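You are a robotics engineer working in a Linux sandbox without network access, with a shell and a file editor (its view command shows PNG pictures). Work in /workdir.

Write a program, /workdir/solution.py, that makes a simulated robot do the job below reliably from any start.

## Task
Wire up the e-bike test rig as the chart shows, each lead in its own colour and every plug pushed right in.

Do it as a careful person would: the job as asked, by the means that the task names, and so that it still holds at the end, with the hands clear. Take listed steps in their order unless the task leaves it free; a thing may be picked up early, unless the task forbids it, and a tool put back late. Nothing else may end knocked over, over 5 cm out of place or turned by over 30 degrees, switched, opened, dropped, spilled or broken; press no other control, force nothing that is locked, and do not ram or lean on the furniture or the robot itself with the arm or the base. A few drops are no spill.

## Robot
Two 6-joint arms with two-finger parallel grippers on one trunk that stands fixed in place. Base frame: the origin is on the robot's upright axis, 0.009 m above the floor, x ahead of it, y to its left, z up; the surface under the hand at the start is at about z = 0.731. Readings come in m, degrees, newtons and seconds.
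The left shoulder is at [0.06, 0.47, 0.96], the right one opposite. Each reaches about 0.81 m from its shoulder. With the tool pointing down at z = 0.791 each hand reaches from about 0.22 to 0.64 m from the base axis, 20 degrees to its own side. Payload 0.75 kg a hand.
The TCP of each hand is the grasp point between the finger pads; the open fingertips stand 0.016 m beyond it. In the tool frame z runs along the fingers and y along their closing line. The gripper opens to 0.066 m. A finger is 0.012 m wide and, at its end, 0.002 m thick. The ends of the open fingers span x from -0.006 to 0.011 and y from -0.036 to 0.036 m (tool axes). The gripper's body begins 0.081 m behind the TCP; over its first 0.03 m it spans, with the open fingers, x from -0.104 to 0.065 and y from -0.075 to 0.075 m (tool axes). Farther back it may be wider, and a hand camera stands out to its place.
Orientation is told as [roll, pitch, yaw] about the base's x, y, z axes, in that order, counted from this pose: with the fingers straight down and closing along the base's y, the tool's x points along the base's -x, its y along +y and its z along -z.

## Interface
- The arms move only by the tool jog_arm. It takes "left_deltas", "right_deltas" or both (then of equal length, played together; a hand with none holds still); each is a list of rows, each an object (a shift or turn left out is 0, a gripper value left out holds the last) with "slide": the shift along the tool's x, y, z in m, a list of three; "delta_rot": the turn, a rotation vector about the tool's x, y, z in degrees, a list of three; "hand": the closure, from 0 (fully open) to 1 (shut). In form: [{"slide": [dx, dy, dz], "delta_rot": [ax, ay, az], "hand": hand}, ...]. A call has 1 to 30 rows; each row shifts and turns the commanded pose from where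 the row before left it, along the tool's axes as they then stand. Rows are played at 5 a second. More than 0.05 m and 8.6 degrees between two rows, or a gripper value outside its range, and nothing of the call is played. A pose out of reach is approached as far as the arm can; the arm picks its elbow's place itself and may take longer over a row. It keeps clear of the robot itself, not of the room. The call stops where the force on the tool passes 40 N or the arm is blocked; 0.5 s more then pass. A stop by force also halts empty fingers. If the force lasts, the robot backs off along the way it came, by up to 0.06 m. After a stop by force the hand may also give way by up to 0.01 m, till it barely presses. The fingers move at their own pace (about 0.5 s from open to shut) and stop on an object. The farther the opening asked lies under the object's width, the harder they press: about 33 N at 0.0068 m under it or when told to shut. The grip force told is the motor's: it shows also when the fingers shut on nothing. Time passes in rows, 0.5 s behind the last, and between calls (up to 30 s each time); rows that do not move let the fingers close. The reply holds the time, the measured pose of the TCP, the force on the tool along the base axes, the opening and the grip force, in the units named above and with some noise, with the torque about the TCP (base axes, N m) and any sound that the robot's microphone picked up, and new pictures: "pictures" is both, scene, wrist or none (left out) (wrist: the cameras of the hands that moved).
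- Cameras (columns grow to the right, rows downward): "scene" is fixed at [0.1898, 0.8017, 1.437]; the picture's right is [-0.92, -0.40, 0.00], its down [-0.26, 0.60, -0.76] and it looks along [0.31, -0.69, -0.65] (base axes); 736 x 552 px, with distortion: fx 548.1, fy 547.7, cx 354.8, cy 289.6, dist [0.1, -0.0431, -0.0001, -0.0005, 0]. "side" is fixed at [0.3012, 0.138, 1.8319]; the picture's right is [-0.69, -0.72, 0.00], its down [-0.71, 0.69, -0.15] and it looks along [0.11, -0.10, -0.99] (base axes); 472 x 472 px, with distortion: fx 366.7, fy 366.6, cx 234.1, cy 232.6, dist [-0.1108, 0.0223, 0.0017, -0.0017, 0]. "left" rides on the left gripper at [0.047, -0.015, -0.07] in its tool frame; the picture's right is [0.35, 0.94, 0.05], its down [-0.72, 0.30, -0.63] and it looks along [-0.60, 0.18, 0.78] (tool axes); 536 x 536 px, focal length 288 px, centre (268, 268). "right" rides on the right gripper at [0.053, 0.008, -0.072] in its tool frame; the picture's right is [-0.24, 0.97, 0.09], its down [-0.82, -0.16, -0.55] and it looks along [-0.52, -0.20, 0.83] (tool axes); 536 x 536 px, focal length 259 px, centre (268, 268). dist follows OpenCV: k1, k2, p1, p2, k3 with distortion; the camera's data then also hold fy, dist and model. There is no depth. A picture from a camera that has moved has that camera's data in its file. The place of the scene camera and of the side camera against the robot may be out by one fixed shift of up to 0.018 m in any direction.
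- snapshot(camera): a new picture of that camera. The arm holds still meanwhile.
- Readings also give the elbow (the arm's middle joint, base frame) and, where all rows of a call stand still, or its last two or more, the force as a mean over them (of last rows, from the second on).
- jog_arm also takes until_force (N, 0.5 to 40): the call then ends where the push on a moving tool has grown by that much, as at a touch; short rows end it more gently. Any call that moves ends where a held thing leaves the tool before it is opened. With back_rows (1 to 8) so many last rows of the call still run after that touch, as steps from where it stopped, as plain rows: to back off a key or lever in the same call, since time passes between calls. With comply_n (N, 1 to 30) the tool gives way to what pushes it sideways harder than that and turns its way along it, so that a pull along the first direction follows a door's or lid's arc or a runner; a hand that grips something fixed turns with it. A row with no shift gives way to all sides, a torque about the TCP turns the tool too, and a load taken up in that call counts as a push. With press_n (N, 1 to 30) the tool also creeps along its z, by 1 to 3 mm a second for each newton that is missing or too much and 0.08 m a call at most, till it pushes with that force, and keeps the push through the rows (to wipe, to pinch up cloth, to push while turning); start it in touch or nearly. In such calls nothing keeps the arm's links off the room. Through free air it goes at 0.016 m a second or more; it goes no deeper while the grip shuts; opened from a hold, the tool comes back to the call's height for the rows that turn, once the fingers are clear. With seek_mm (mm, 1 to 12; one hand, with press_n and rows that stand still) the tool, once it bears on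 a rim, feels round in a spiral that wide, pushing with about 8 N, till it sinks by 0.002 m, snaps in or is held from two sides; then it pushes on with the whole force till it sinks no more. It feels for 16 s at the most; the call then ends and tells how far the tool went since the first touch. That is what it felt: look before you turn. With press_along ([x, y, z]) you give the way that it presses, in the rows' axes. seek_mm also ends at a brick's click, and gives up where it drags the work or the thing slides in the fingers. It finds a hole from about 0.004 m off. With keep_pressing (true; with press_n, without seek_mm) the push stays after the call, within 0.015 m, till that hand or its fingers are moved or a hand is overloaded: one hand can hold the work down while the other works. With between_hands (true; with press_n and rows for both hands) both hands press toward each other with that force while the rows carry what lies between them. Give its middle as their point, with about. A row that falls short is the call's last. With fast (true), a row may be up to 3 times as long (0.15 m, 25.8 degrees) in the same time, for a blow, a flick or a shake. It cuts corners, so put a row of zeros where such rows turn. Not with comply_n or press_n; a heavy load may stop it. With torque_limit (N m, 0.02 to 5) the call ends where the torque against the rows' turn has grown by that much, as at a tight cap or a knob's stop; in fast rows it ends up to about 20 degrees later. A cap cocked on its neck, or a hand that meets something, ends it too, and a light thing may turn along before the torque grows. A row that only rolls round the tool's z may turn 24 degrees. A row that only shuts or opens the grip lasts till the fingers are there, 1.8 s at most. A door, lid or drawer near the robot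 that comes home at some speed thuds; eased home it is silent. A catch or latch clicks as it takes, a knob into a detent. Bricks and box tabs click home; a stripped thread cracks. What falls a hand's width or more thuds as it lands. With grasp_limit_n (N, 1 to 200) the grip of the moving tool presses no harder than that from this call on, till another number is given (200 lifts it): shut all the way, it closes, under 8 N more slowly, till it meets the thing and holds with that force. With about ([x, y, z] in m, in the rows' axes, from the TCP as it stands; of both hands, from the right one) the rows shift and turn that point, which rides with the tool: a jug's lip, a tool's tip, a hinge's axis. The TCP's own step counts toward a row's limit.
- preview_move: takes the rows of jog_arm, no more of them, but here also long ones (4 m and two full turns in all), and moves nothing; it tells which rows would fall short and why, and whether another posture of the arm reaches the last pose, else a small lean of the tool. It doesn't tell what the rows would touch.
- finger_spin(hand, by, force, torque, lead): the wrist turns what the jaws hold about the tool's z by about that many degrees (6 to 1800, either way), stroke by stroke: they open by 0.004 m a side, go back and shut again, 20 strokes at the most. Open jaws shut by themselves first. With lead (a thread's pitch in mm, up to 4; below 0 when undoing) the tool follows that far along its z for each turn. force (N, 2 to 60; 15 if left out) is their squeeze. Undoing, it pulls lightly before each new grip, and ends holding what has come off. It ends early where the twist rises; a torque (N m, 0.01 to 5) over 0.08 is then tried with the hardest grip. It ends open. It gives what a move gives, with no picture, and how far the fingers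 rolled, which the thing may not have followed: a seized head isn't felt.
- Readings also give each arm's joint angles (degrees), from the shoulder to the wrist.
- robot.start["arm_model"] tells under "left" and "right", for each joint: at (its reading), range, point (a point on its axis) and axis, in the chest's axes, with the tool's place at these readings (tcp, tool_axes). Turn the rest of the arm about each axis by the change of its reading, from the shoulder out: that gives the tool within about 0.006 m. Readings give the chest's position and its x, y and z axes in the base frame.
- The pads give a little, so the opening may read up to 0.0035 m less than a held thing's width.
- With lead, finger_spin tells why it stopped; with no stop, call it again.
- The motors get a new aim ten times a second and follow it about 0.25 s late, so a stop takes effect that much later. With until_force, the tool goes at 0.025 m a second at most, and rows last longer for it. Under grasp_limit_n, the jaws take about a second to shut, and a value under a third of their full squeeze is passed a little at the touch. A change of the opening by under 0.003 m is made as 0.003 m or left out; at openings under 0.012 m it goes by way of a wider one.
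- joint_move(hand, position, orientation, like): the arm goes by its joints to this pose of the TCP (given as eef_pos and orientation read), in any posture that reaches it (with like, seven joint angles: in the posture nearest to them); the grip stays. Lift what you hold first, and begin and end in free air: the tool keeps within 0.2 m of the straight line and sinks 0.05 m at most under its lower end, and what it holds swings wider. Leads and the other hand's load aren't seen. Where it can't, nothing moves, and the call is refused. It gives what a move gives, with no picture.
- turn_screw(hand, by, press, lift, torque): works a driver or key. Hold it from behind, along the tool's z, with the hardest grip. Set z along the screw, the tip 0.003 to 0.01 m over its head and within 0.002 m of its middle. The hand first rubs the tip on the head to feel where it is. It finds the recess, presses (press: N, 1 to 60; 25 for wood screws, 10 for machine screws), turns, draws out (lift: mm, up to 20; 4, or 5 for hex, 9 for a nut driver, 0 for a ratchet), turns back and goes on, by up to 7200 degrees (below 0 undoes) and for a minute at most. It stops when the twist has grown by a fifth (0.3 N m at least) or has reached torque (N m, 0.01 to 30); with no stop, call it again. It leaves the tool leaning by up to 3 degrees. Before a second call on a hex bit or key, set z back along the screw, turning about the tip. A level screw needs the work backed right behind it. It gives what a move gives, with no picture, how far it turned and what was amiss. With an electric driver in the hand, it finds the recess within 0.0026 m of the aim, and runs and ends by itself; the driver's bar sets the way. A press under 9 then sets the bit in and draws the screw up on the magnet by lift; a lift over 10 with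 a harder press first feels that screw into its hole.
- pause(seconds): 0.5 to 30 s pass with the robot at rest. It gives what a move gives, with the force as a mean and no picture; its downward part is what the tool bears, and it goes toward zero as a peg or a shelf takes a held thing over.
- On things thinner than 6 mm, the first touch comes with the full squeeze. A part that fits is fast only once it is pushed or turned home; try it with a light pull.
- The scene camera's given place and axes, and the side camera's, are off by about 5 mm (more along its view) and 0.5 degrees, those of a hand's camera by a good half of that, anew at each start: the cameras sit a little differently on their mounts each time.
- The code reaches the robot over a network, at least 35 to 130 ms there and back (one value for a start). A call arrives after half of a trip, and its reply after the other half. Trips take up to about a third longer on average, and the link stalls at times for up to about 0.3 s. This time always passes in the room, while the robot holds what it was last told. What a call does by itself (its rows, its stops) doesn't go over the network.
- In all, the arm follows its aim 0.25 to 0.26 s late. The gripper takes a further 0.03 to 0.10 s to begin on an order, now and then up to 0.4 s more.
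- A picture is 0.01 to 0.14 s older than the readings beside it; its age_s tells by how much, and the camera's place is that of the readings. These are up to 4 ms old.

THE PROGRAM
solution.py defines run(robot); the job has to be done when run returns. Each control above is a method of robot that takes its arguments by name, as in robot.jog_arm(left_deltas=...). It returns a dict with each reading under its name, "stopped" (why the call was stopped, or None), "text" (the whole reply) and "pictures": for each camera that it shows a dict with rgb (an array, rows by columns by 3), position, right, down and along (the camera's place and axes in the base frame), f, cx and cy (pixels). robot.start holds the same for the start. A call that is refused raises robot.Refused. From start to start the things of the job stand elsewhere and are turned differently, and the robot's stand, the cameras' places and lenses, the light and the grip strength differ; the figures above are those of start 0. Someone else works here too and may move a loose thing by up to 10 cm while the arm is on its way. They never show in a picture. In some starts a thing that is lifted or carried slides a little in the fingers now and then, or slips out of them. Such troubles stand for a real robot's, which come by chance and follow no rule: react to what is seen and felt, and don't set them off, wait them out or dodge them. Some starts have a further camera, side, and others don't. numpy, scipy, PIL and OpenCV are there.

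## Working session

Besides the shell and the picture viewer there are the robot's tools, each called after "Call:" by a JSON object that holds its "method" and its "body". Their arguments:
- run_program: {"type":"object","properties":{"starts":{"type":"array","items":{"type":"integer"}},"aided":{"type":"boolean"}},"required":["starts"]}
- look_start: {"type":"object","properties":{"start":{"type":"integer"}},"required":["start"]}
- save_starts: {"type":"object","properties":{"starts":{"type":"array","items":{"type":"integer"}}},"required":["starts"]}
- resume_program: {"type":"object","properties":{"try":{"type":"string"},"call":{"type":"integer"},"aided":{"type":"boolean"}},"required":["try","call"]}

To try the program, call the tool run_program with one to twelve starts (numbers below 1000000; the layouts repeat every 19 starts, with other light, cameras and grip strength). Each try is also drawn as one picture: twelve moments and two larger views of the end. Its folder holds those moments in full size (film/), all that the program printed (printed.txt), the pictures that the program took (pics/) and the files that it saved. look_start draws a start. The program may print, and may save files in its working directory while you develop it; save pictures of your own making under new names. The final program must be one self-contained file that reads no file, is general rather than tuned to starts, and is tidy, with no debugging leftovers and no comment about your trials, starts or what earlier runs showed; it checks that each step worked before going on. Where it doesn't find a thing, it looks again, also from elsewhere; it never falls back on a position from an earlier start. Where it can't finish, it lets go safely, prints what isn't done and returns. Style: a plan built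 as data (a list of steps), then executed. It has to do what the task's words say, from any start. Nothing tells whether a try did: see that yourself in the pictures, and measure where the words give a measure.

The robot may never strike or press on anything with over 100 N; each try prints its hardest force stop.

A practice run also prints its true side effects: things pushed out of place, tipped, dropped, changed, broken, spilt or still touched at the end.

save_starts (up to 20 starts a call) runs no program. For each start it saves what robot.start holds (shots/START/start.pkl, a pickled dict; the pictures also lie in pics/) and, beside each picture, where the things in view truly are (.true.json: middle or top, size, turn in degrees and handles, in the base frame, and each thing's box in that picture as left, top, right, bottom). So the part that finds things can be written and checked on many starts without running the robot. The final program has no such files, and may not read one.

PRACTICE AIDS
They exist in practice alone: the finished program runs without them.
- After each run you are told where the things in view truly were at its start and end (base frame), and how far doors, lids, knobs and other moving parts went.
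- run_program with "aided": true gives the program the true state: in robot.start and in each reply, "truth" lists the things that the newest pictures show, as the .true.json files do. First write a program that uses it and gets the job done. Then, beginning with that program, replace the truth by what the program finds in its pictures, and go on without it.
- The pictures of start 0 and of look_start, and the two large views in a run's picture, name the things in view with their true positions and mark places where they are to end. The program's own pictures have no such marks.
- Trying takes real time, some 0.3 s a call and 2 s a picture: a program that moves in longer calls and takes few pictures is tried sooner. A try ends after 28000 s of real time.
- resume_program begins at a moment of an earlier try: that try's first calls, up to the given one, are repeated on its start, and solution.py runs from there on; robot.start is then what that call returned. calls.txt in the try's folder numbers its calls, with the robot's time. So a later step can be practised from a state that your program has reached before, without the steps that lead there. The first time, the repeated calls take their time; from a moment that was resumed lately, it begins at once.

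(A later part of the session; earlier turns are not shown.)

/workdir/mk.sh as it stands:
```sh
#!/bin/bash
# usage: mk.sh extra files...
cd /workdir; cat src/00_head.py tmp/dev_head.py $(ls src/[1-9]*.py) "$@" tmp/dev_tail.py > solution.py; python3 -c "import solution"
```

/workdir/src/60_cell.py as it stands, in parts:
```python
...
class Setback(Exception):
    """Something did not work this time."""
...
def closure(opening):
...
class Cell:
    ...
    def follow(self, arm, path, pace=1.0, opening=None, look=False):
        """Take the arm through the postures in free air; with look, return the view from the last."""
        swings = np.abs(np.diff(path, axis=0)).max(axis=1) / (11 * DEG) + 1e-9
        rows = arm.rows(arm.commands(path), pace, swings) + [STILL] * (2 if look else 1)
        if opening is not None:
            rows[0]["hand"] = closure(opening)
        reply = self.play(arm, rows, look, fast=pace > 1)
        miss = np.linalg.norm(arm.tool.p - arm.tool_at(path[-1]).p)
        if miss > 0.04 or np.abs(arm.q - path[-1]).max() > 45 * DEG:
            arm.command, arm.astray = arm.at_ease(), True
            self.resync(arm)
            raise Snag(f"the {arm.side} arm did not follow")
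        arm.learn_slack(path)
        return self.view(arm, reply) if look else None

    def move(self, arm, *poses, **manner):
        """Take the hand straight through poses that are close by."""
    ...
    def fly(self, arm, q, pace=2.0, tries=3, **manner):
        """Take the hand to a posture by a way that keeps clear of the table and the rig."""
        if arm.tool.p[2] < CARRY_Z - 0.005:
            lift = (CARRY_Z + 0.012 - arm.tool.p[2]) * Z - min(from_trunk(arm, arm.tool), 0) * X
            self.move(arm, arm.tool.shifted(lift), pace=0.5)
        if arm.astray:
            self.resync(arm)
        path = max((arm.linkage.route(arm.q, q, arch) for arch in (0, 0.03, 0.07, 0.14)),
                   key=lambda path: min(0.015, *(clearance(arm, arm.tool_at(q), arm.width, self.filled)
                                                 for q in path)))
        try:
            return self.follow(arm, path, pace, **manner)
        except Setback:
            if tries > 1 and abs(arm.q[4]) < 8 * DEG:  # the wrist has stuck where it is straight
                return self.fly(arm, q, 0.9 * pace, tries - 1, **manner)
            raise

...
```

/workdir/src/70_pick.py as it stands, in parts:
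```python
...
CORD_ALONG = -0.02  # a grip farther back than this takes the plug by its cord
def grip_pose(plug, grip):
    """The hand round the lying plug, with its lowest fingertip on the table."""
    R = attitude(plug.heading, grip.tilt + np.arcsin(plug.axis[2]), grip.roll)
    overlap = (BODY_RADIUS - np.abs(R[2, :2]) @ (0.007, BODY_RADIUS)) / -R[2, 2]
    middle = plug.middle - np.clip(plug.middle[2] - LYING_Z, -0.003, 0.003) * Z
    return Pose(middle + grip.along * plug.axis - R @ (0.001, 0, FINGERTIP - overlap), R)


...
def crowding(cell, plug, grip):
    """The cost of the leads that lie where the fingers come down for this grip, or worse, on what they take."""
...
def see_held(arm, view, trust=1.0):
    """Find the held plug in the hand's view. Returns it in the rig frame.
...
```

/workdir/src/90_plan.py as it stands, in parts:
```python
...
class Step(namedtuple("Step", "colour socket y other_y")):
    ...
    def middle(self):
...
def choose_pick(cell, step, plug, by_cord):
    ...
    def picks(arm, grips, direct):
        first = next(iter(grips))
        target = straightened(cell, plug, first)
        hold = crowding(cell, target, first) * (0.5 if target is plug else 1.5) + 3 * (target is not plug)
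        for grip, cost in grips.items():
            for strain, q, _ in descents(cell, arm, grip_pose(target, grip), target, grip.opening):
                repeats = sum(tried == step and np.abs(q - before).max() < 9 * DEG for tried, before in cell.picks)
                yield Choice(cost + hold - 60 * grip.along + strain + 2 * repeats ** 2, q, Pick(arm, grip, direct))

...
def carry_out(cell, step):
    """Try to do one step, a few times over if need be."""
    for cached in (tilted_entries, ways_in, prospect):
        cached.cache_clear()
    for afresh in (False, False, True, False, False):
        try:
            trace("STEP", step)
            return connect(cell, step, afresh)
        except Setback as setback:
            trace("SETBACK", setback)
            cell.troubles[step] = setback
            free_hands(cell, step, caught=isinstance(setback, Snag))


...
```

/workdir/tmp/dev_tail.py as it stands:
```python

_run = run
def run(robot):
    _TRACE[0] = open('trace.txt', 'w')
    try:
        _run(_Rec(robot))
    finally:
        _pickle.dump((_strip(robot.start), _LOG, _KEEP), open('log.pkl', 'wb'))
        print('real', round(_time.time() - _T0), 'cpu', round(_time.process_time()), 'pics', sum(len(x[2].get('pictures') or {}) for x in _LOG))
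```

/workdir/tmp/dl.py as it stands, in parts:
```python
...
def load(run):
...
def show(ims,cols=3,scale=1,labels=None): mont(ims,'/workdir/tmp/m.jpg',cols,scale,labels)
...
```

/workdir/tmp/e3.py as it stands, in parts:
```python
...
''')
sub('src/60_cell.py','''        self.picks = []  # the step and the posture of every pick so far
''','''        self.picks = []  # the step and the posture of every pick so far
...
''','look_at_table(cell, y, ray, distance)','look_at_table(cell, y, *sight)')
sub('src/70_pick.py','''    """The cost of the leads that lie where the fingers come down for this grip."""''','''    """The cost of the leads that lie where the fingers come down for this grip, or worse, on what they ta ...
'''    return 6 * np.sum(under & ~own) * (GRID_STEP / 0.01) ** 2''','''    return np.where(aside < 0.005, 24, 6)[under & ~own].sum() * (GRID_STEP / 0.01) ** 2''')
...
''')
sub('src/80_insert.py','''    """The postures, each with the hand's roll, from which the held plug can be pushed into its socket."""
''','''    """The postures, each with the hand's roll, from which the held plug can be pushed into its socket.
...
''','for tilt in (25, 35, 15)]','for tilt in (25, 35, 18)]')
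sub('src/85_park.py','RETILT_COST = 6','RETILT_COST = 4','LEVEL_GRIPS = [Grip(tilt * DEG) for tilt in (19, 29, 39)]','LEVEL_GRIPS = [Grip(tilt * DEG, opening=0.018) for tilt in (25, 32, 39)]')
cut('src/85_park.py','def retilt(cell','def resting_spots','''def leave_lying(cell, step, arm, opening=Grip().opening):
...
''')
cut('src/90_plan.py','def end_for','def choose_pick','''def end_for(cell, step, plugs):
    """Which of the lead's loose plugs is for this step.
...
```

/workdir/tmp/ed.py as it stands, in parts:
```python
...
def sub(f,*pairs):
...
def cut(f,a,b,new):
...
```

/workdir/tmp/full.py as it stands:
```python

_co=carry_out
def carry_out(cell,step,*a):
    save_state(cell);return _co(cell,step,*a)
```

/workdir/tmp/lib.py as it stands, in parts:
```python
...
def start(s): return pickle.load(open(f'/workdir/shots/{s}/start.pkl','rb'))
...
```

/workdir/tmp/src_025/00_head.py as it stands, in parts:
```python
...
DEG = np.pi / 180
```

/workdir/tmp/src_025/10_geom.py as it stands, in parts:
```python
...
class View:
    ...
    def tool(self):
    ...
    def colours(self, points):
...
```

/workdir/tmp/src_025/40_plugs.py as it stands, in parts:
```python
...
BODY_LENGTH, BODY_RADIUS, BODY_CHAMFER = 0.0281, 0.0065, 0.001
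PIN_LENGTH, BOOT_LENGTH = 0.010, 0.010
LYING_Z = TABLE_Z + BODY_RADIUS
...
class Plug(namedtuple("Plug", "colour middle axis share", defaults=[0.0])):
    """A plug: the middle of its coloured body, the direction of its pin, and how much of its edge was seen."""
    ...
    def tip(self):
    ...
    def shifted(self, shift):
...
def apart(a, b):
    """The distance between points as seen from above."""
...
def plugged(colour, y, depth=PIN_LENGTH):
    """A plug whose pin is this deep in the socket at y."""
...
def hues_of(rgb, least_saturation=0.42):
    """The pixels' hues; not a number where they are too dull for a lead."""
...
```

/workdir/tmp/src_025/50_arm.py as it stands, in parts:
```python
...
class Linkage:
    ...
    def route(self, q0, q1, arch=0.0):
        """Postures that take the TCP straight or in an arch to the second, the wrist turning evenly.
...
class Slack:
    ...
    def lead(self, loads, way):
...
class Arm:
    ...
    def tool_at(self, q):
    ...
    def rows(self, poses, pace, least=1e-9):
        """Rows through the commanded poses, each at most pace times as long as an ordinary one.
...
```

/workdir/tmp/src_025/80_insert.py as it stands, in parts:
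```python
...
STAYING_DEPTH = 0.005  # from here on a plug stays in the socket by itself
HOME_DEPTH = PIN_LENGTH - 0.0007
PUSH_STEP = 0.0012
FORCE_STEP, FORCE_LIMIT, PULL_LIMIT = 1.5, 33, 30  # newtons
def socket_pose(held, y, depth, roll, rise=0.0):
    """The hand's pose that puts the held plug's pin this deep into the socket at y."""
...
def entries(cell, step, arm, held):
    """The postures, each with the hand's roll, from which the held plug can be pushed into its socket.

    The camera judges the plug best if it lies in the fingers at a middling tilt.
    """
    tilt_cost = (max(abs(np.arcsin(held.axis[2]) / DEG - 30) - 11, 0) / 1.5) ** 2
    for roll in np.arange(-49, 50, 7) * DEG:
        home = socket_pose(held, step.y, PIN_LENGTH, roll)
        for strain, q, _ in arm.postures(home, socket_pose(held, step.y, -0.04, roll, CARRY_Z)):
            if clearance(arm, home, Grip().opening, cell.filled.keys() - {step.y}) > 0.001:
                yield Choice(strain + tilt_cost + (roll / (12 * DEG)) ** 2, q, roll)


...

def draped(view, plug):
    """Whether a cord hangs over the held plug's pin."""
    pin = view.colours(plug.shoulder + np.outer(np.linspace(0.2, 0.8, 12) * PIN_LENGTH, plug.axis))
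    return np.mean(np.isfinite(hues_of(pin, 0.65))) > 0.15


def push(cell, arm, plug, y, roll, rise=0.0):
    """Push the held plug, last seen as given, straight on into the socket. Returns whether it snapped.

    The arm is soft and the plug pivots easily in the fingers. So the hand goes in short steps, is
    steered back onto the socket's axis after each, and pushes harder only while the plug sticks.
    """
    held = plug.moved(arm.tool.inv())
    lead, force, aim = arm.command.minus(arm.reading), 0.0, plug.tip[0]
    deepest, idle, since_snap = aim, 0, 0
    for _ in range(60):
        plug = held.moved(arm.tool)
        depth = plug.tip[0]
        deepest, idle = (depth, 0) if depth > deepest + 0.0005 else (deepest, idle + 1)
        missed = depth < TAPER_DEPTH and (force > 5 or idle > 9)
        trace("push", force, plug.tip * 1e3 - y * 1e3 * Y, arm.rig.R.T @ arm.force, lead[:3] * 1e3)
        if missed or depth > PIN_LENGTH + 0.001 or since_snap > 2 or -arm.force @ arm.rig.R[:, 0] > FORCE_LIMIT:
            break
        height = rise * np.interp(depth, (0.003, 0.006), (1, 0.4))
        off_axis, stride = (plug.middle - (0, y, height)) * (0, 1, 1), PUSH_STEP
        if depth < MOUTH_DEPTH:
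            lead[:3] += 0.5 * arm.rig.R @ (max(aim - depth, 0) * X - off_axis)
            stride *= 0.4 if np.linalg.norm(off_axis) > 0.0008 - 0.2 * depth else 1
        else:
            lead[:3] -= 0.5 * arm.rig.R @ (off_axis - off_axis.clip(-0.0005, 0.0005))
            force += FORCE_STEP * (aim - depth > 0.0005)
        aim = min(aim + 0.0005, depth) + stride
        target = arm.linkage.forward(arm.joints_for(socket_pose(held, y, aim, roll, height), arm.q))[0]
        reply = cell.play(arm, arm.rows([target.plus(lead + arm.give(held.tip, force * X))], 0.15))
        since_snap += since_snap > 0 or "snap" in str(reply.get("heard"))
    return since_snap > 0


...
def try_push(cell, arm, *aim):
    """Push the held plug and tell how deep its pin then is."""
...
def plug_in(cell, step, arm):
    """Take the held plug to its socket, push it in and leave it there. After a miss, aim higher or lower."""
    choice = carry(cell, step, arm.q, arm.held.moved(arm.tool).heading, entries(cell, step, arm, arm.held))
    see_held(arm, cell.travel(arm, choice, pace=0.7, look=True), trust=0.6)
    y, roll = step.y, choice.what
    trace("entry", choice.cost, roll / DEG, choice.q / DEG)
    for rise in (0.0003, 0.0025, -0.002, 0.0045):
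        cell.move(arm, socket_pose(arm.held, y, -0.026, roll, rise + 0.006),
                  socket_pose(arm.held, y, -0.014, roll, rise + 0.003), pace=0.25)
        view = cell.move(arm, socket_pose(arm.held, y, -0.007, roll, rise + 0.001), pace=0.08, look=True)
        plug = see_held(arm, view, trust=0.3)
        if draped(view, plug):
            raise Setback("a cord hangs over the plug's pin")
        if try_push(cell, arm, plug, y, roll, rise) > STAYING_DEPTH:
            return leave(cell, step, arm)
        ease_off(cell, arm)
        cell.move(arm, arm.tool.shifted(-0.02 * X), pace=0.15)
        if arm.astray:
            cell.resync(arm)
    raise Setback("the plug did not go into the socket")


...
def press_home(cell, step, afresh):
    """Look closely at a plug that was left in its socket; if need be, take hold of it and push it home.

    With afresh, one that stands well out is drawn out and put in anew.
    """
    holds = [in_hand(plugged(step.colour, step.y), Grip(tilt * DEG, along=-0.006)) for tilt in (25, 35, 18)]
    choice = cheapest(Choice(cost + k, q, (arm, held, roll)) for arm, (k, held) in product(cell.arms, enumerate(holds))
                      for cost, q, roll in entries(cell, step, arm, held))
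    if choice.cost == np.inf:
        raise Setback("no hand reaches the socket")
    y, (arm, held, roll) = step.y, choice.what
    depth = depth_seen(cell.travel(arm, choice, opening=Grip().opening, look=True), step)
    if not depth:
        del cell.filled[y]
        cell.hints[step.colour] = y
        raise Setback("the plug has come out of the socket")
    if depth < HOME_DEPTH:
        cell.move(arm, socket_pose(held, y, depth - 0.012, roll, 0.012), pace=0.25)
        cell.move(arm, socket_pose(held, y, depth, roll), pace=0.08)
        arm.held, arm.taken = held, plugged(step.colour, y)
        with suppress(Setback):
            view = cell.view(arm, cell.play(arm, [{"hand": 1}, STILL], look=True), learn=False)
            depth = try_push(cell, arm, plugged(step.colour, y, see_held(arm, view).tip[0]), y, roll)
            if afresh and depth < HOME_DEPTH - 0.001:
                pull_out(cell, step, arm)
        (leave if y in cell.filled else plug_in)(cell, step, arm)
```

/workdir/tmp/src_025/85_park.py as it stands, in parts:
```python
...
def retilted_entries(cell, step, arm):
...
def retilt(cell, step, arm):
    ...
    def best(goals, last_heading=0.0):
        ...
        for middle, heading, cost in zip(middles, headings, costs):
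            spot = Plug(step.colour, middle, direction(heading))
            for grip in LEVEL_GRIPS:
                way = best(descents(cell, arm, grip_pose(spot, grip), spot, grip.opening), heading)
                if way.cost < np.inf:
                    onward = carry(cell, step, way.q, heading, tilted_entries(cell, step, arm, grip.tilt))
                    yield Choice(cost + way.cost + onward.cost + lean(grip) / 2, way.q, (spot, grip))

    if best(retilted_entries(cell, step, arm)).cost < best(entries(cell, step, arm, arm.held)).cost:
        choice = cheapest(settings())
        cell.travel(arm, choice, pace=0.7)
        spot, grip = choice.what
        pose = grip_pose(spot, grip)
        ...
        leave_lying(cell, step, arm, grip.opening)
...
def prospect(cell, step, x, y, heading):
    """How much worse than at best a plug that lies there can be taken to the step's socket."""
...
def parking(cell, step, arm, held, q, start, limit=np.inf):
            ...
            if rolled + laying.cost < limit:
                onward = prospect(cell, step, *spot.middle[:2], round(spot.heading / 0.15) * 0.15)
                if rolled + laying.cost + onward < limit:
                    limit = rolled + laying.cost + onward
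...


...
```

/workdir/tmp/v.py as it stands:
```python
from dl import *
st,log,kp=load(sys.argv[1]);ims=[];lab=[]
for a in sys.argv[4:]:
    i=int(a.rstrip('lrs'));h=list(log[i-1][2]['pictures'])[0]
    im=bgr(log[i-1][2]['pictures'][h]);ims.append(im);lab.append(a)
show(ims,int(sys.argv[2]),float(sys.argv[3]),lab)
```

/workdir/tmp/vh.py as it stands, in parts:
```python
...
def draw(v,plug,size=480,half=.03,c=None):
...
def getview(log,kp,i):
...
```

```bash
cd /workdir/tmp && python3 v.py 026_start14 3 0.8 564r 565r 496l; sed -n 75,285p ../src/40_plugs.py
```

```text
def hues_of(rgb, least_saturation=0.42):
    """The pixels' hues; not a number where they are too dull for a lead."""
    hue, saturation, value = cv2.split(cv2.cvtColor(np.float32(rgb), cv2.COLOR_RGB2HSV))
    return np.where((saturation > least_saturation) & (saturation * value > 24), hue, np.nan)


def hue_gaps(hues, others):
    return np.abs((np.subtract.outer(hues, others) + 180) % 360 - 180)


class Palette:
    """Learns how a camera shows the grey table and the plugs on it."""

    def __init__(self):
        self.greys, self.counts = [], np.full(360, 0.01)
        self.white, self.hues = np.ones(3, np.float32), HUES

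    def learn(self, view):
        pixels = view.project(GRID)
        top, shown = sample(view.rgb, pixels) + 1, OPEN_TABLE & view.inside(pixels) & past_fingers(view, GRID)
        if shown.mean() < 0.02:
            return
        self.greys.append(np.median(top[shown] / top[shown].mean(axis=1, keepdims=True), axis=0))
        self.white = np.median(self.greys, axis=0)
        hues = hues_of(top / self.white, 0.55)
        bodies = cv2.erode(np.uint8(shown & np.isfinite(hues)), disc(9)) > 0
        self.counts += np.histogram(hues[bodies], 360, (0, 360))[0] / max(bodies.sum() / 300, 1)
        drifts = np.arange(-13, 14)
        options = HUES + np.outer(drifts, HUE_DRIFT)
        support = np.exp(-(hue_gaps(options, np.arange(360) + 0.5) / 7) ** 2) @ self.counts
        self.hues = options[np.argmax(np.sqrt(support[:, HUE_DRIFT > 0]).sum(axis=1) * (1 - (drifts / 30) ** 2))]

    def names(self, rgb):
        """For each pixel the index of the lead colour that it has, or -1."""
        gaps = hue_gaps(hues_of(rgb), self.hues)
        return np.where(gaps.min(-1) < 36, gaps.argmin(-1), -1)


def chroma_of(view, plug):
    """How strongly each pixel has the plug's own colour, and not that of another lead."""
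    index = COLOURS.index(plug.colour)
    body = view.colours(plug.middle + np.outer(np.linspace(-0.012, 0.012, 15), plug.axis))
    body = body[view.palette.names(body) == index]
    if not len(body):
        return np.zeros_like(view.grey)
    own = unit(np.median(body - body.mean(axis=1, keepdims=True), axis=0))
    leeway = np.tan(np.sort(hue_gaps(HUES[index], HUES))[1] * DEG / 2)
    strength, stray = view.rgb @ own, np.abs(view.rgb @ np.cross(own, unit(np.ones(3))))
    return np.float32(strength - np.clip(4 * (stray - leeway * strength - 3), 0, np.maximum(strength, 0)))


def outline(view, plug):
    """Points round the body's outline in this view, and the outline's normals in the picture."""
    side = unit(np.cross(plug.axis, plug.middle - view.pose.p))
    angles = np.linspace(0, 2 * np.pi, 40, endpoint=False)[:, None]
    ring = np.cos(angles) * side + np.sin(angles) * np.cross(plug.axis, side)
    points = np.vstack([plug.middle + plug.axis * end * (BODY_LENGTH / 2 - cut)
                        + ring * (BODY_RADIUS - BODY_CHAMFER + cut)
                        for end in (-1, 1) for cut in (0, BODY_CHAMFER)])
    hull = cv2.convexHull(np.float32(view.project(points)), returnPoints=False).ravel()
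    points = points[np.r_[hull, hull[0]]]
    edges = np.diff(view.project(points), axis=0)
    along = np.r_[0, np.cumsum(np.linalg.norm(edges, axis=1))]
    places = np.interp((np.arange(72) + 0.5) / 72 * along[-1], along, np.arange(len(along)))
    i, part = places.astype(int), places[:, None] % 1
    return points[i] * (1 - part) + points[i + 1] * part, unit(edges[i, ::-1] * (1, -1))


def upper_edges(view, plug):
    """Like outline, but along the near rims of the body's ends, whose curves tell its pitch."""
    side = unit(np.cross(plug.axis, plug.middle - view.pose.p))
    angles = np.linspace(-1.05, 1.05, 20)[:, None]
    rim = (np.sin(angles) * side + np.cos(angles) * np.cross(plug.axis, side)) * (BODY_RADIUS - 0.0004)
    flank = np.linspace(1, -1, 20)[:, None] * plug.axis * (BODY_LENGTH / 2 - BODY_CHAMFER)
    end, flanks = plug.axis * BODY_LENGTH / 2, side * BODY_RADIUS
    lines = plug.middle + np.array([end + rim, flanks + flank, rim[::-1] - end, -flanks - flank])
    normals = unit(np.gradient(view.project(lines), axis=1)[..., ::-1] * (-1, 1))
    return lines.reshape(-1, 3), normals.reshape(-1, 2)


def find_edges(chroma, pixels, normals, reach):
    """How far along each normal the colour ends, and whether it ends clearly there."""
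    steps = np.arange(-2 * reach - 5, 2 * reach + 6) / 2
    profile = sample(chroma, pixels[:, None] + steps[:, None] * normals[:, None])
    inner, outer = np.maximum(profile[:, :-6], 0), np.maximum(profile[:, 6:], 0)
    contrast = (inner - outer) / (inner + outer + 8)
    slope = profile[:, 2:-4] - profile[:, 4:-2]
    each = np.arange(len(pixels))
    best = (slope * np.maximum(contrast, 0) ** 2)[:, 2:-2].argmax(axis=1) + 2
    best += np.array([slope[each, best + k] for k in (-1, 0, 1)]).argmax(axis=0) - 1
    place = steps[best + 3] + vertex(*(slope[each, best + k] for k in (-1, 0, 1))) / 2
    return place, contrast[each, best] > 0.3


def fit_plug(view, plug, spread, reach, edges=outline):
    """Fit the body's outline, starting at most reach metres off.

    The spread tells how far the plug may differ from the given one: along its axis, sideways,
    upward, in heading and in pitch.
    """
    chroma = chroma_of(view, plug)
    side = unit(np.cross(Z, plug.axis))
    axes = np.array([plug.axis, side, np.cross(plug.axis, side)])
    stiffness = np.diag(np.array(spread) ** -2.0)
    state, fitted = np.zeros(5), plug
    first = max(reach * view.f / view.local(plug.middle)[2], 2)
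    for pixel_reach in np.ceil(np.geomspace(min(first, 40), 2, 5)).astype(int):
        points, normals = edges(view, fitted)
        pixels = view.project(points)
        miss, clear = find_edges(chroma, pixels, normals, pixel_reach)
        clear &= view.inside(pixels)
        by_shift = -np.einsum("ni,nij->nj", normals, pixel_jacobian(view, points)[:, :, :3]) @ axes.T
        levers = (points - fitted.middle) @ axes.T
        J = np.c_[by_shift, by_shift[:, 1:] * levers[:, :1] - by_shift[:, :1] * levers[:, 1:]]
        wanted, weight = miss + J @ state, clear * 1.0
        for tolerance in np.geomspace(pixel_reach, max(0.15 * pixel_reach, 0.6), 6):
            state = np.linalg.solve(J.T * weight @ J + 0.5 ** 2 * stiffness, J.T * weight @ wanted)
            miss = wanted - J @ state
            weight = clear / (1 + (miss / tolerance) ** 2) ** 2
        fitted = Plug(plug.colour, plug.middle + state[:3] @ axes, unit(plug.axis + state[3:] @ axes[1:]))
    return fitted._replace(share=np.mean(clear & (np.abs(miss) < 1)))


def top_view(view):
    """The table as seen from above: its colours, and where the view shows it."""
    pixels = view.project(GRID)
    top = cv2.GaussianBlur(sample(view.rgb, pixels), (0, 0), 0.7)
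    return top, view.inside(pixels) & (unit(GRID - view.pose.p)[..., 2] < -0.5)


def disc(width):
    return cv2.getStructuringElement(cv2.MORPH_ELLIPSE, (width, width))


def lying_plugs(view, names, light):
    """The plugs that lie on the table, given the lead colours and the brightness of its top view."""
    found = []
    for index, colour in enumerate(COLOURS):
        own = cv2.morphologyEx(np.uint8(names == index), cv2.MORPH_CLOSE, disc(3))
        covered = cv2.morphologyEx(own, cv2.MORPH_CLOSE, disc(11)) & cv2.dilate((names >= 0) & ~own, disc(3))
        count, blobs = cv2.connectedComponents(cv2.morphologyEx(own | covered, cv2.MORPH_OPEN, disc(9)))
        for blob in (blobs == number for number in range(1, count)):
            if 70 < own[blob].sum() < 1300:
                found += [fit_lying(view, rough)
                          for rough in rough_plugs(colour, GRID[blob], np.maximum(own, 0.8 * covered), light)]
    return distinct(plug for plug in found
                    if plug.share > (0.45 if from_edge(plug.middle) > 0 else 0.6)
                    and -0.016 < plug.middle[2] - LYING_Z < 0.03
                    and (plug.share > 0.85 and abs(plug.axis[2]) < 0.05 or plausible(view, plug)))


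def past_fingers(view, points):
    """Which points the view shows beyond the fingertips, where the fingers cannot hide them."""
    edge = view.tool((0.0105, 0, FINGERTIP)) - view.pose.p
    return (points - view.pose.p) @ np.cross(view.tool.R[:, 1], edge) > 0


def plausible(view, plug):
    """Whether the fitted plug has a solid body and a boot, and is not cut off by a finger or the picture's edge."""
    def colours(points):
        rgb = view.colours(plug.middle + points)
        return view.palette.names(rgb), rgb.max(axis=2)

    own, half = COLOURS.index(plug.colour), BODY_LENGTH / 2
    axes = np.array([plug.axis, unit(np.cross(plug.axis, plug.middle - view.pose.p))])
    ring = np.clip(0.022 * direction(np.arange(24) * 15 * DEG)[:, :2], (-0.02, -0.012), (0.02, 0.012)) @ axes
    body, _ = colours(np.array(list(product(np.linspace(-0.8, 0.8, 7) * half, np.linspace(-0.004, 0.004, 5)))) @ axes)
    boot, boot_light = colours(np.outer(half + np.linspace(0.3, 0.9, 4) * BOOT_LENGTH, -plug.axis))
    around, light = colours(ring)
    dark = (around < 0) & (light < 0.42 * np.percentile(view.rgb.max(axis=2), 75))
    return (np.mean(body == own) > 0.5 and np.mean(body >= 0) > 0.8
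            and np.any((boot != own) & ((boot_light < 0.7 * np.median(light)) | (boot >= 0)))
            and np.mean(dark & ~past_fingers(view, plug.middle + ring)) < 0.2
            and view.inside(view.project(plug.middle + ring)).all())


def rough_plugs(colour, points, mask, light):
    """The one or two placings that fit of a coloured body with a dark boot and a cord over a patch of colour."""
    half = BODY_LENGTH / 2
    body = list(product(np.linspace(0.002 - half, half - 0.002, 7), (-0.0045, 0, 0.0045)))
    beside = (list(product(np.linspace(-half, half, 5), (-0.0095, 0.0095)))
              + list(product((-half - 0.004, half + 0.004), (-0.005, 0, 0.005))))
    boot = np.array(list(product((-0.001, 0.001), repeat=2))) - (half + BOOT_LENGTH / 2, 0)
    cord = np.array(list(product((-0.003, -0.006), (-0.002, 0, 0.002)))) - (half + BOOT_LENGTH, 0)
    middles, axes = points[::3], direction(np.arange(0, 360, 7.5) * DEG)

    def mean_over(image, pattern):
        places = middles[:, None] + (np.array(pattern) @ np.stack([axes, np.cross(Z, axes)], axis=1)).reshape(-1, 3)
        return on_grid(image, places).reshape(len(middles), len(axes), -1).mean(axis=-1)

    shape = mean_over(mask, body) - mean_over(mask, beside)
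    rear, front = mean_over(light, boot), mean_over(light, -boot)
    booted = (front - rear) / (front + rear + 1) + mean_over(mask, cord) - mean_over(mask, -cord)
    for _ in range(2):
        i, j = np.unravel_index((shape + 0.3 * booted).argmax(), shape.shape)
        if shape[i, j] > 0.5 and booted[i, j] > 0.2:
            yield Plug(colour, middles[i], axes[j])
        shape[(np.abs((middles - middles[i]) @ np.cross(Z, axes[j])) < 0.01) & (apart(middles, middles[i]) < 0.022)] = -1


def fit_lying(view, rough):
    """Fit a plug that lies flat, unless its cord clearly tips it onto one end."""
    flat = fit_plug(view, rough, (0.01, 0.01, 0.002, 0.3, 0.003), 0.003)
    if flat.share > 0.75:
        return flat
    tipped = clearest(fit_plug(view, Plug(rough.colour, view.on_level(view.project(rough.middle), LYING_Z + rise),
                                          unit(rough.axis + slope * Z)), (0.01, 0.01, 0.0003, 0.3, 0.03), 0.003)
                      for slope, rise in ((-0.7, 0.01), (-0.4, 0.005), (0.35, 0.007)))
    return tipped if tipped.share > max(flat.share + 0.15, 0.65) else flat
```

View /workdir/tmp/m.jpg

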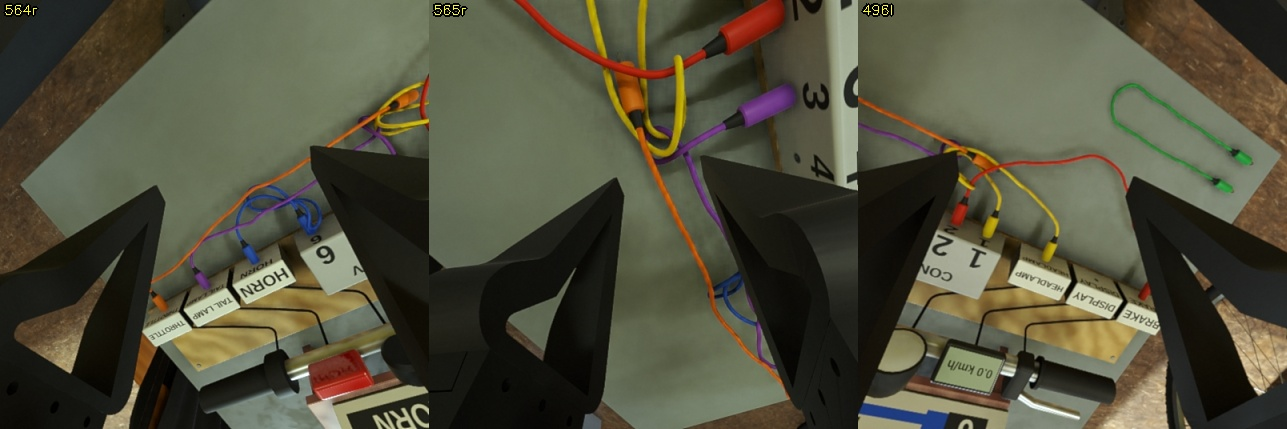

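```bash
cd /workdir && cp -r src tmp/src_026 && cd tmp && cat > e11.py <<'E'
from ed import *
sub('src/60_cell.py',
'''            rows[0]["hand"] = closure(opening)
''','''            rows.insert(0, {"hand": closure(opening)})
''',
'''        """Take the hand to a posture by a way that keeps clear of the table and the rig."""
''','''        """Take the hand to a posture by a way that keeps clear of the table and the rig.

        A lead is carried in a high arch, so that it is laid over the others and not dragged through them.
        """
''',
'''        path = max((arm.linkage.route(arm.q, q, arch) for arch in (0, 0.03, 0.07, 0.14)),
''','''        hoist = min(0.65 * apart(arm.tool.p, arm.tool_at(q).p), 0.22) if arm.held else 0
        path = max((arm.linkage.route(arm.q, q, arch) for arch in (hoist, 0.03, 0.07, 0.14)),
''')
sub('src/70_pick.py',
'''    overlap = (BODY_RADIUS - np.abs(R[2, :2]) @ (0.007, BODY_RADIUS)) / -R[2, 2]
''','''    radius = BODY_RADIUS if grip.along > CORD_ALONG else CORD_RADIUS
    overlap = (BODY_RADIUS - np.abs(R[2, :2]) @ (0.007, radius)) / -R[2, 2]
''')
sub('src/40_plugs.py','PIN_LENGTH, BOOT_LENGTH = 0.010, 0.010','PIN_LENGTH, BOOT_LENGTH, CORD_RADIUS = 0.010, 0.010, 0.0017')
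sub('src/80_insert.py',
'''    The camera judges the plug best if it lies in the fingers at a middling tilt.
    """
    tilt_cost = (max(abs(np.arcsin(held.axis[2]) / DEG - 30) - 11, 0) / 1.5) ** 2
''','''    The camera judges the plug best if it lies in the fingers at a middling tilt. Held by its tail, it cocks.
    """
    hold = (max(abs(np.arcsin(held.axis[2]) / DEG - 30) - 11, 0) / 1.5) ** 2
    hold += (max(held.middle[0] - 0.009, 0) / 0.002) ** 2
''','strain + tilt_cost + (roll','strain + hold + (roll',
'    for _ in range(60):\n        plug = held.moved','    for _ in range(70):\n        plug = held.moved',
'''            lead[:3] -= 0.5 * arm.rig.R @ (off_axis - off_axis.clip(-0.0005, 0.0005))
            force += FORCE_STEP * (aim - depth > 0.0005)
''','''            lead[:3] -= 0.8 * arm.rig.R @ (off_axis - off_axis.clip(-0.0005, 0.0005))
            if aim - depth > 0.0005:
                force += FORCE_STEP * np.interp(np.linalg.norm(off_axis), (0.0012, 0.0025), (1, 0.15))
''',
'''            depth = try_push(cell, arm, plugged(step.colour, y, see_held(arm, view).tip[0]), y, roll)
''','''            seen = see_held(arm, view)
            sag = min(seen.middle[2] + 0.001, 0) * 1.3
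            depth = try_push(cell, arm, plugged(step.colour, y, seen.tip[0]).shifted(sag * Z), y, roll)
''',
'''        cell.move(arm, socket_pose(held, y, depth, roll), pace=0.08)
''','''        cell.move(arm, socket_pose(held, y, depth, roll, -0.0025 * (depth < SAGGING_DEPTH)), pace=0.08)
''',
'HOME_DEPTH = PIN','SAGGING_DEPTH = 0.007  # short of this, it may hang askew\nHOME_DEPTH = PIN')
sub('src/85_park.py',
'''                onward = prospect(cell, step, *spot.middle[:2], round(spot.heading / 0.15) * 0.15)
''','''                x, y, _ = spot.middle
                recoil = 0.015 * round(np.clip((start.middle[1] - y) / 0.06, -2, 2))
                onward = prospect(cell, step, x, round(y + recoil, 3), round(spot.heading / 0.15) * 0.15)
''')
sub('src/90_plan.py',
'''        hold = crowding(cell, target, first) * (0.5 if target is plug else 1.5) + 3 * (target is not plug)
        for grip, cost in grips.items():
''','''        crowd = crowding(cell, target, first)
        for grip, cost in grips.items():
            hold = 0.5 * crowd if target is plug else 1.5 * crowd + 3 + (grip.roll / (12 * DEG)) ** 2
''',
'(False, False, True, False, False):','(False, False, True, False, False, True, False):')
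E
python3 e11.py; sed -n 1,30p vh.py; cat dl.py | head -30
```

```text
from dl import *
def draw(v,plug,size=480,half=.03,c=None):
    c=v.project(plug.middle+plug.axis*.006) if c is None else c;k=size/2/(half*v.f/v.local(plug.middle)[2])
    A=np.array([[k,0,size/2-k*c[0]],[0,k,size/2-k*c[1]]]);im=cv2.warpAffine(bgr(v.rgb),A,(size,size),flags=cv2.INTER_CUBIC)
    P,n=outline(v,plug)
    for u in v.project(np.r_[P,[plug.tip]]): cv2.circle(im,tuple(np.round((A@np.r_[u,1])*16).astype(int).tolist()),14,(255,255,0),-1,cv2.LINE_AA,4)
    return im
def getview(log,kp,i):
    h=[h for h in('left','right') if (h,i) in kp][0]
    if ('looks',i) in kp:
        p,R,w,hu=kp['looks',i];seat=Pose(p,R);pal=Palette();pal.white,pal.hues=w,hu
    else:
        ks=[k[1] for k in kp if k[0]=='state']
        if ks: seat=Pose(*pickle.loads(kp['state',max([k for k in ks if k<=i] or [min(ks)])])[0][h]['seat'])
        else:
            r=log[i-1][2];seat=Pose(r[h+'_eef_pos'],Rotation.from_euler('xyz',r[h+'_orientation'],degrees=True).as_matrix()@FINGERS_DOWN).inv()@camera_pose(r['pictures'][h])
        if ('pal'+h,0) not in kp:
            pal=Palette()
            for j in [k[1] for k in kp if k[0]==h and k[1]>2][:25]: pal.learn(View(log[j-1][2]['pictures'][h],Pose(*kp[h,j]),seat,pal))
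            kp['pal'+h,0]=pal
        pal=kp['pal'+h,0]
    v=View(log[i-1][2]['pictures'][h],Pose(*kp[h,i]),seat,pal);v.rgb/=pal.white;return v
if __name__=='__main__':
    st,log,kp=load(sys.argv[1]);ids=[int(a) for a in sys.argv[4:]]
    show([draw(getview(log,kp,i),Plug(*kp['plug',i]),int(sys.argv[3])) for i in ids],int(sys.argv[2]),1,ids)
import sys;sys.path.insert(0,'/workdir/tmp');sys.path.insert(0,'/workdir')
from lib import mont,start,truth,pickle,json
import glob,time
from solution import *
import solution as S_
np.set_printoptions(precision=3,suppress=True,linewidth=200)
class Pic(dict):
    def __missing__(s,k):
        if k=='rgb': return cv2.imdecode(s['png'],1)
        raise KeyError(k)
def load(run):
    if not run.startswith('runs') and not run.startswith('/'): run=glob.glob('/workdir/runs/'+run)[0]
    st,log,kp=pickle.load(open(run+'/log.pkl','rb'))
    for r in [st]+[x[2] for x in log]:
        if r.get('pictures'): r['pictures']={c:Pic(p) for c,p in r['pictures'].items()}
    return st,log,kp
def bgr(p): return np.ascontiguousarray(np.clip(np.asarray(p['rgb'] if isinstance(p,dict) else p),0,255)[...,::-1].astype(np.uint8))
def show(ims,cols=3,scale=1,labels=None): mont(ims,'/workdir/tmp/m.jpg',cols,scale,labels)
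import os
if os.path.exists('/workdir/tmp/m.jpg') and os.path.basename(sys.argv[0]).startswith('v'): os.remove('/workdir/tmp/m.jpg')
```

```bash
cd /workdir && ./mk.sh tmp/full.py && cd tmp && cat > t43.py <<'E'
from vh import *
out=[]
for d in sorted(glob.glob('/workdir/runs/02[3-9]*')):
    try: st,log,kp=load(d)
    except Exception as e: continue
    for k in kp:
        if k[0]=='plug':
            p=Plug(*kp[k])
            if -0.012<p.tip[0]<-0.003 and abs(p.tip[2])<.01:
                try: v=getview(log,kp,k[1])
                except IndexError: continue
                pin=v.colours(p.shoulder+np.outer(np.linspace(.2,.8,12)*PIN_LENGTH,p.axis));body=v.colours(p.middle+np.outer(np.linspace(-.01,.01,12),p.axis))
                ch=np.ptp(pin,axis=-1).ravel()/np.median(np.ptp(body,axis=-1))
                out.append((np.sort(ch)[-3],np.mean(np.isfinite(hues_of(pin,.65))),d.split('/')[-1],k[1],p.colour,draw(v,p,240)))
out.sort(key=lambda o:-o[0]);print(len(out))
sel=out[:7]+[o for o in out[7:] if o[1]>.05][:3]
for o in sel: print('%.2f %.2f'%o[:2],*o[2:5])
show([o[5] for o in sel],5,1)
E
python3 t43.py
```

```text
215
0.96 0.00 024_start38 222 purple
0.81 0.25 024_start38 399 red
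0.61 0.00 026_start13 392 green
0.59 0.00 026_start15 308 purple
0.57 0.00 026_start15 287 purple
0.57 0.00 024_start8 211 purple
0.57 0.00 026_start15 265 purple
0.20 0.17 026_start11 186 orange
0.05 0.08 025_start8 205 orange
```

View /workdir/tmp/m.jpg

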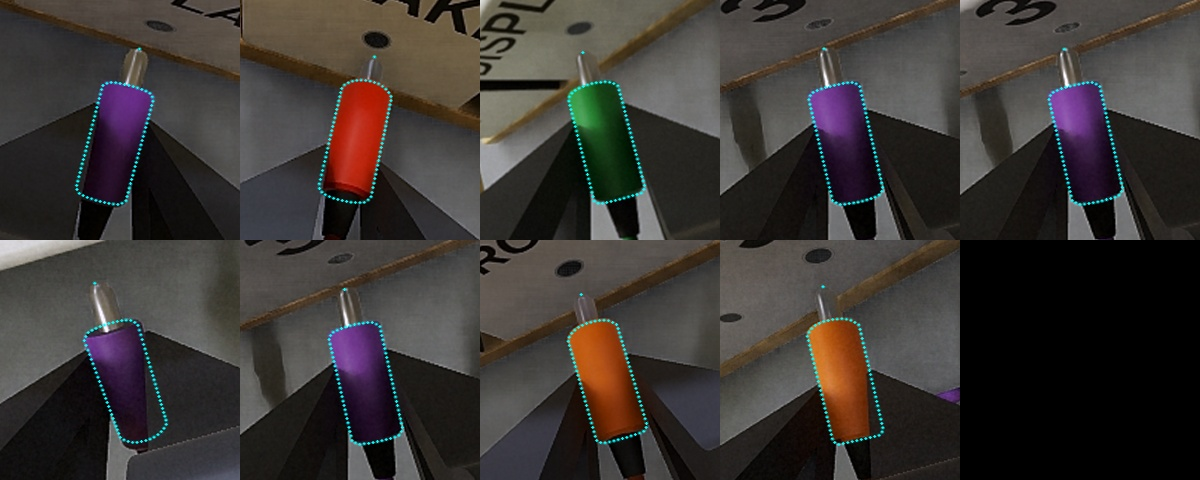

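```bash
cd /workdir/tmp && cat > e12.py <<'E'
from ed import *
cut('src/80_insert.py','def draped(','def push(','')
sub('src/80_insert.py','''        plug = see_held(arm, view, trust=0.3)
        if draped(view, plug):
            raise Setback("a cord hangs over the plug's pin")
        if try_push(cell, arm, plug, y, roll, rise) > STAYING_DEPTH:
''','''        if try_push(cell, arm, see_held(arm, view, trust=0.3), y, roll, rise) > STAYING_DEPTH:
''')
sub('src/85_park.py','''    if best(retilted_entries(cell, step, arm)).cost < best(entries(cell, step, arm, arm.held)).cost:
''','''    for reluctance in (0, 3):
        if best(entries(cell, step, arm, arm.held)).cost <= best(retilted_entries(cell, step, arm)).cost + reluctance:
            return
''')
E
python3 e12.py; cd .. && ./mk.sh tmp/full.py && python3 -c "import solution"
```

```text
(no output)
```

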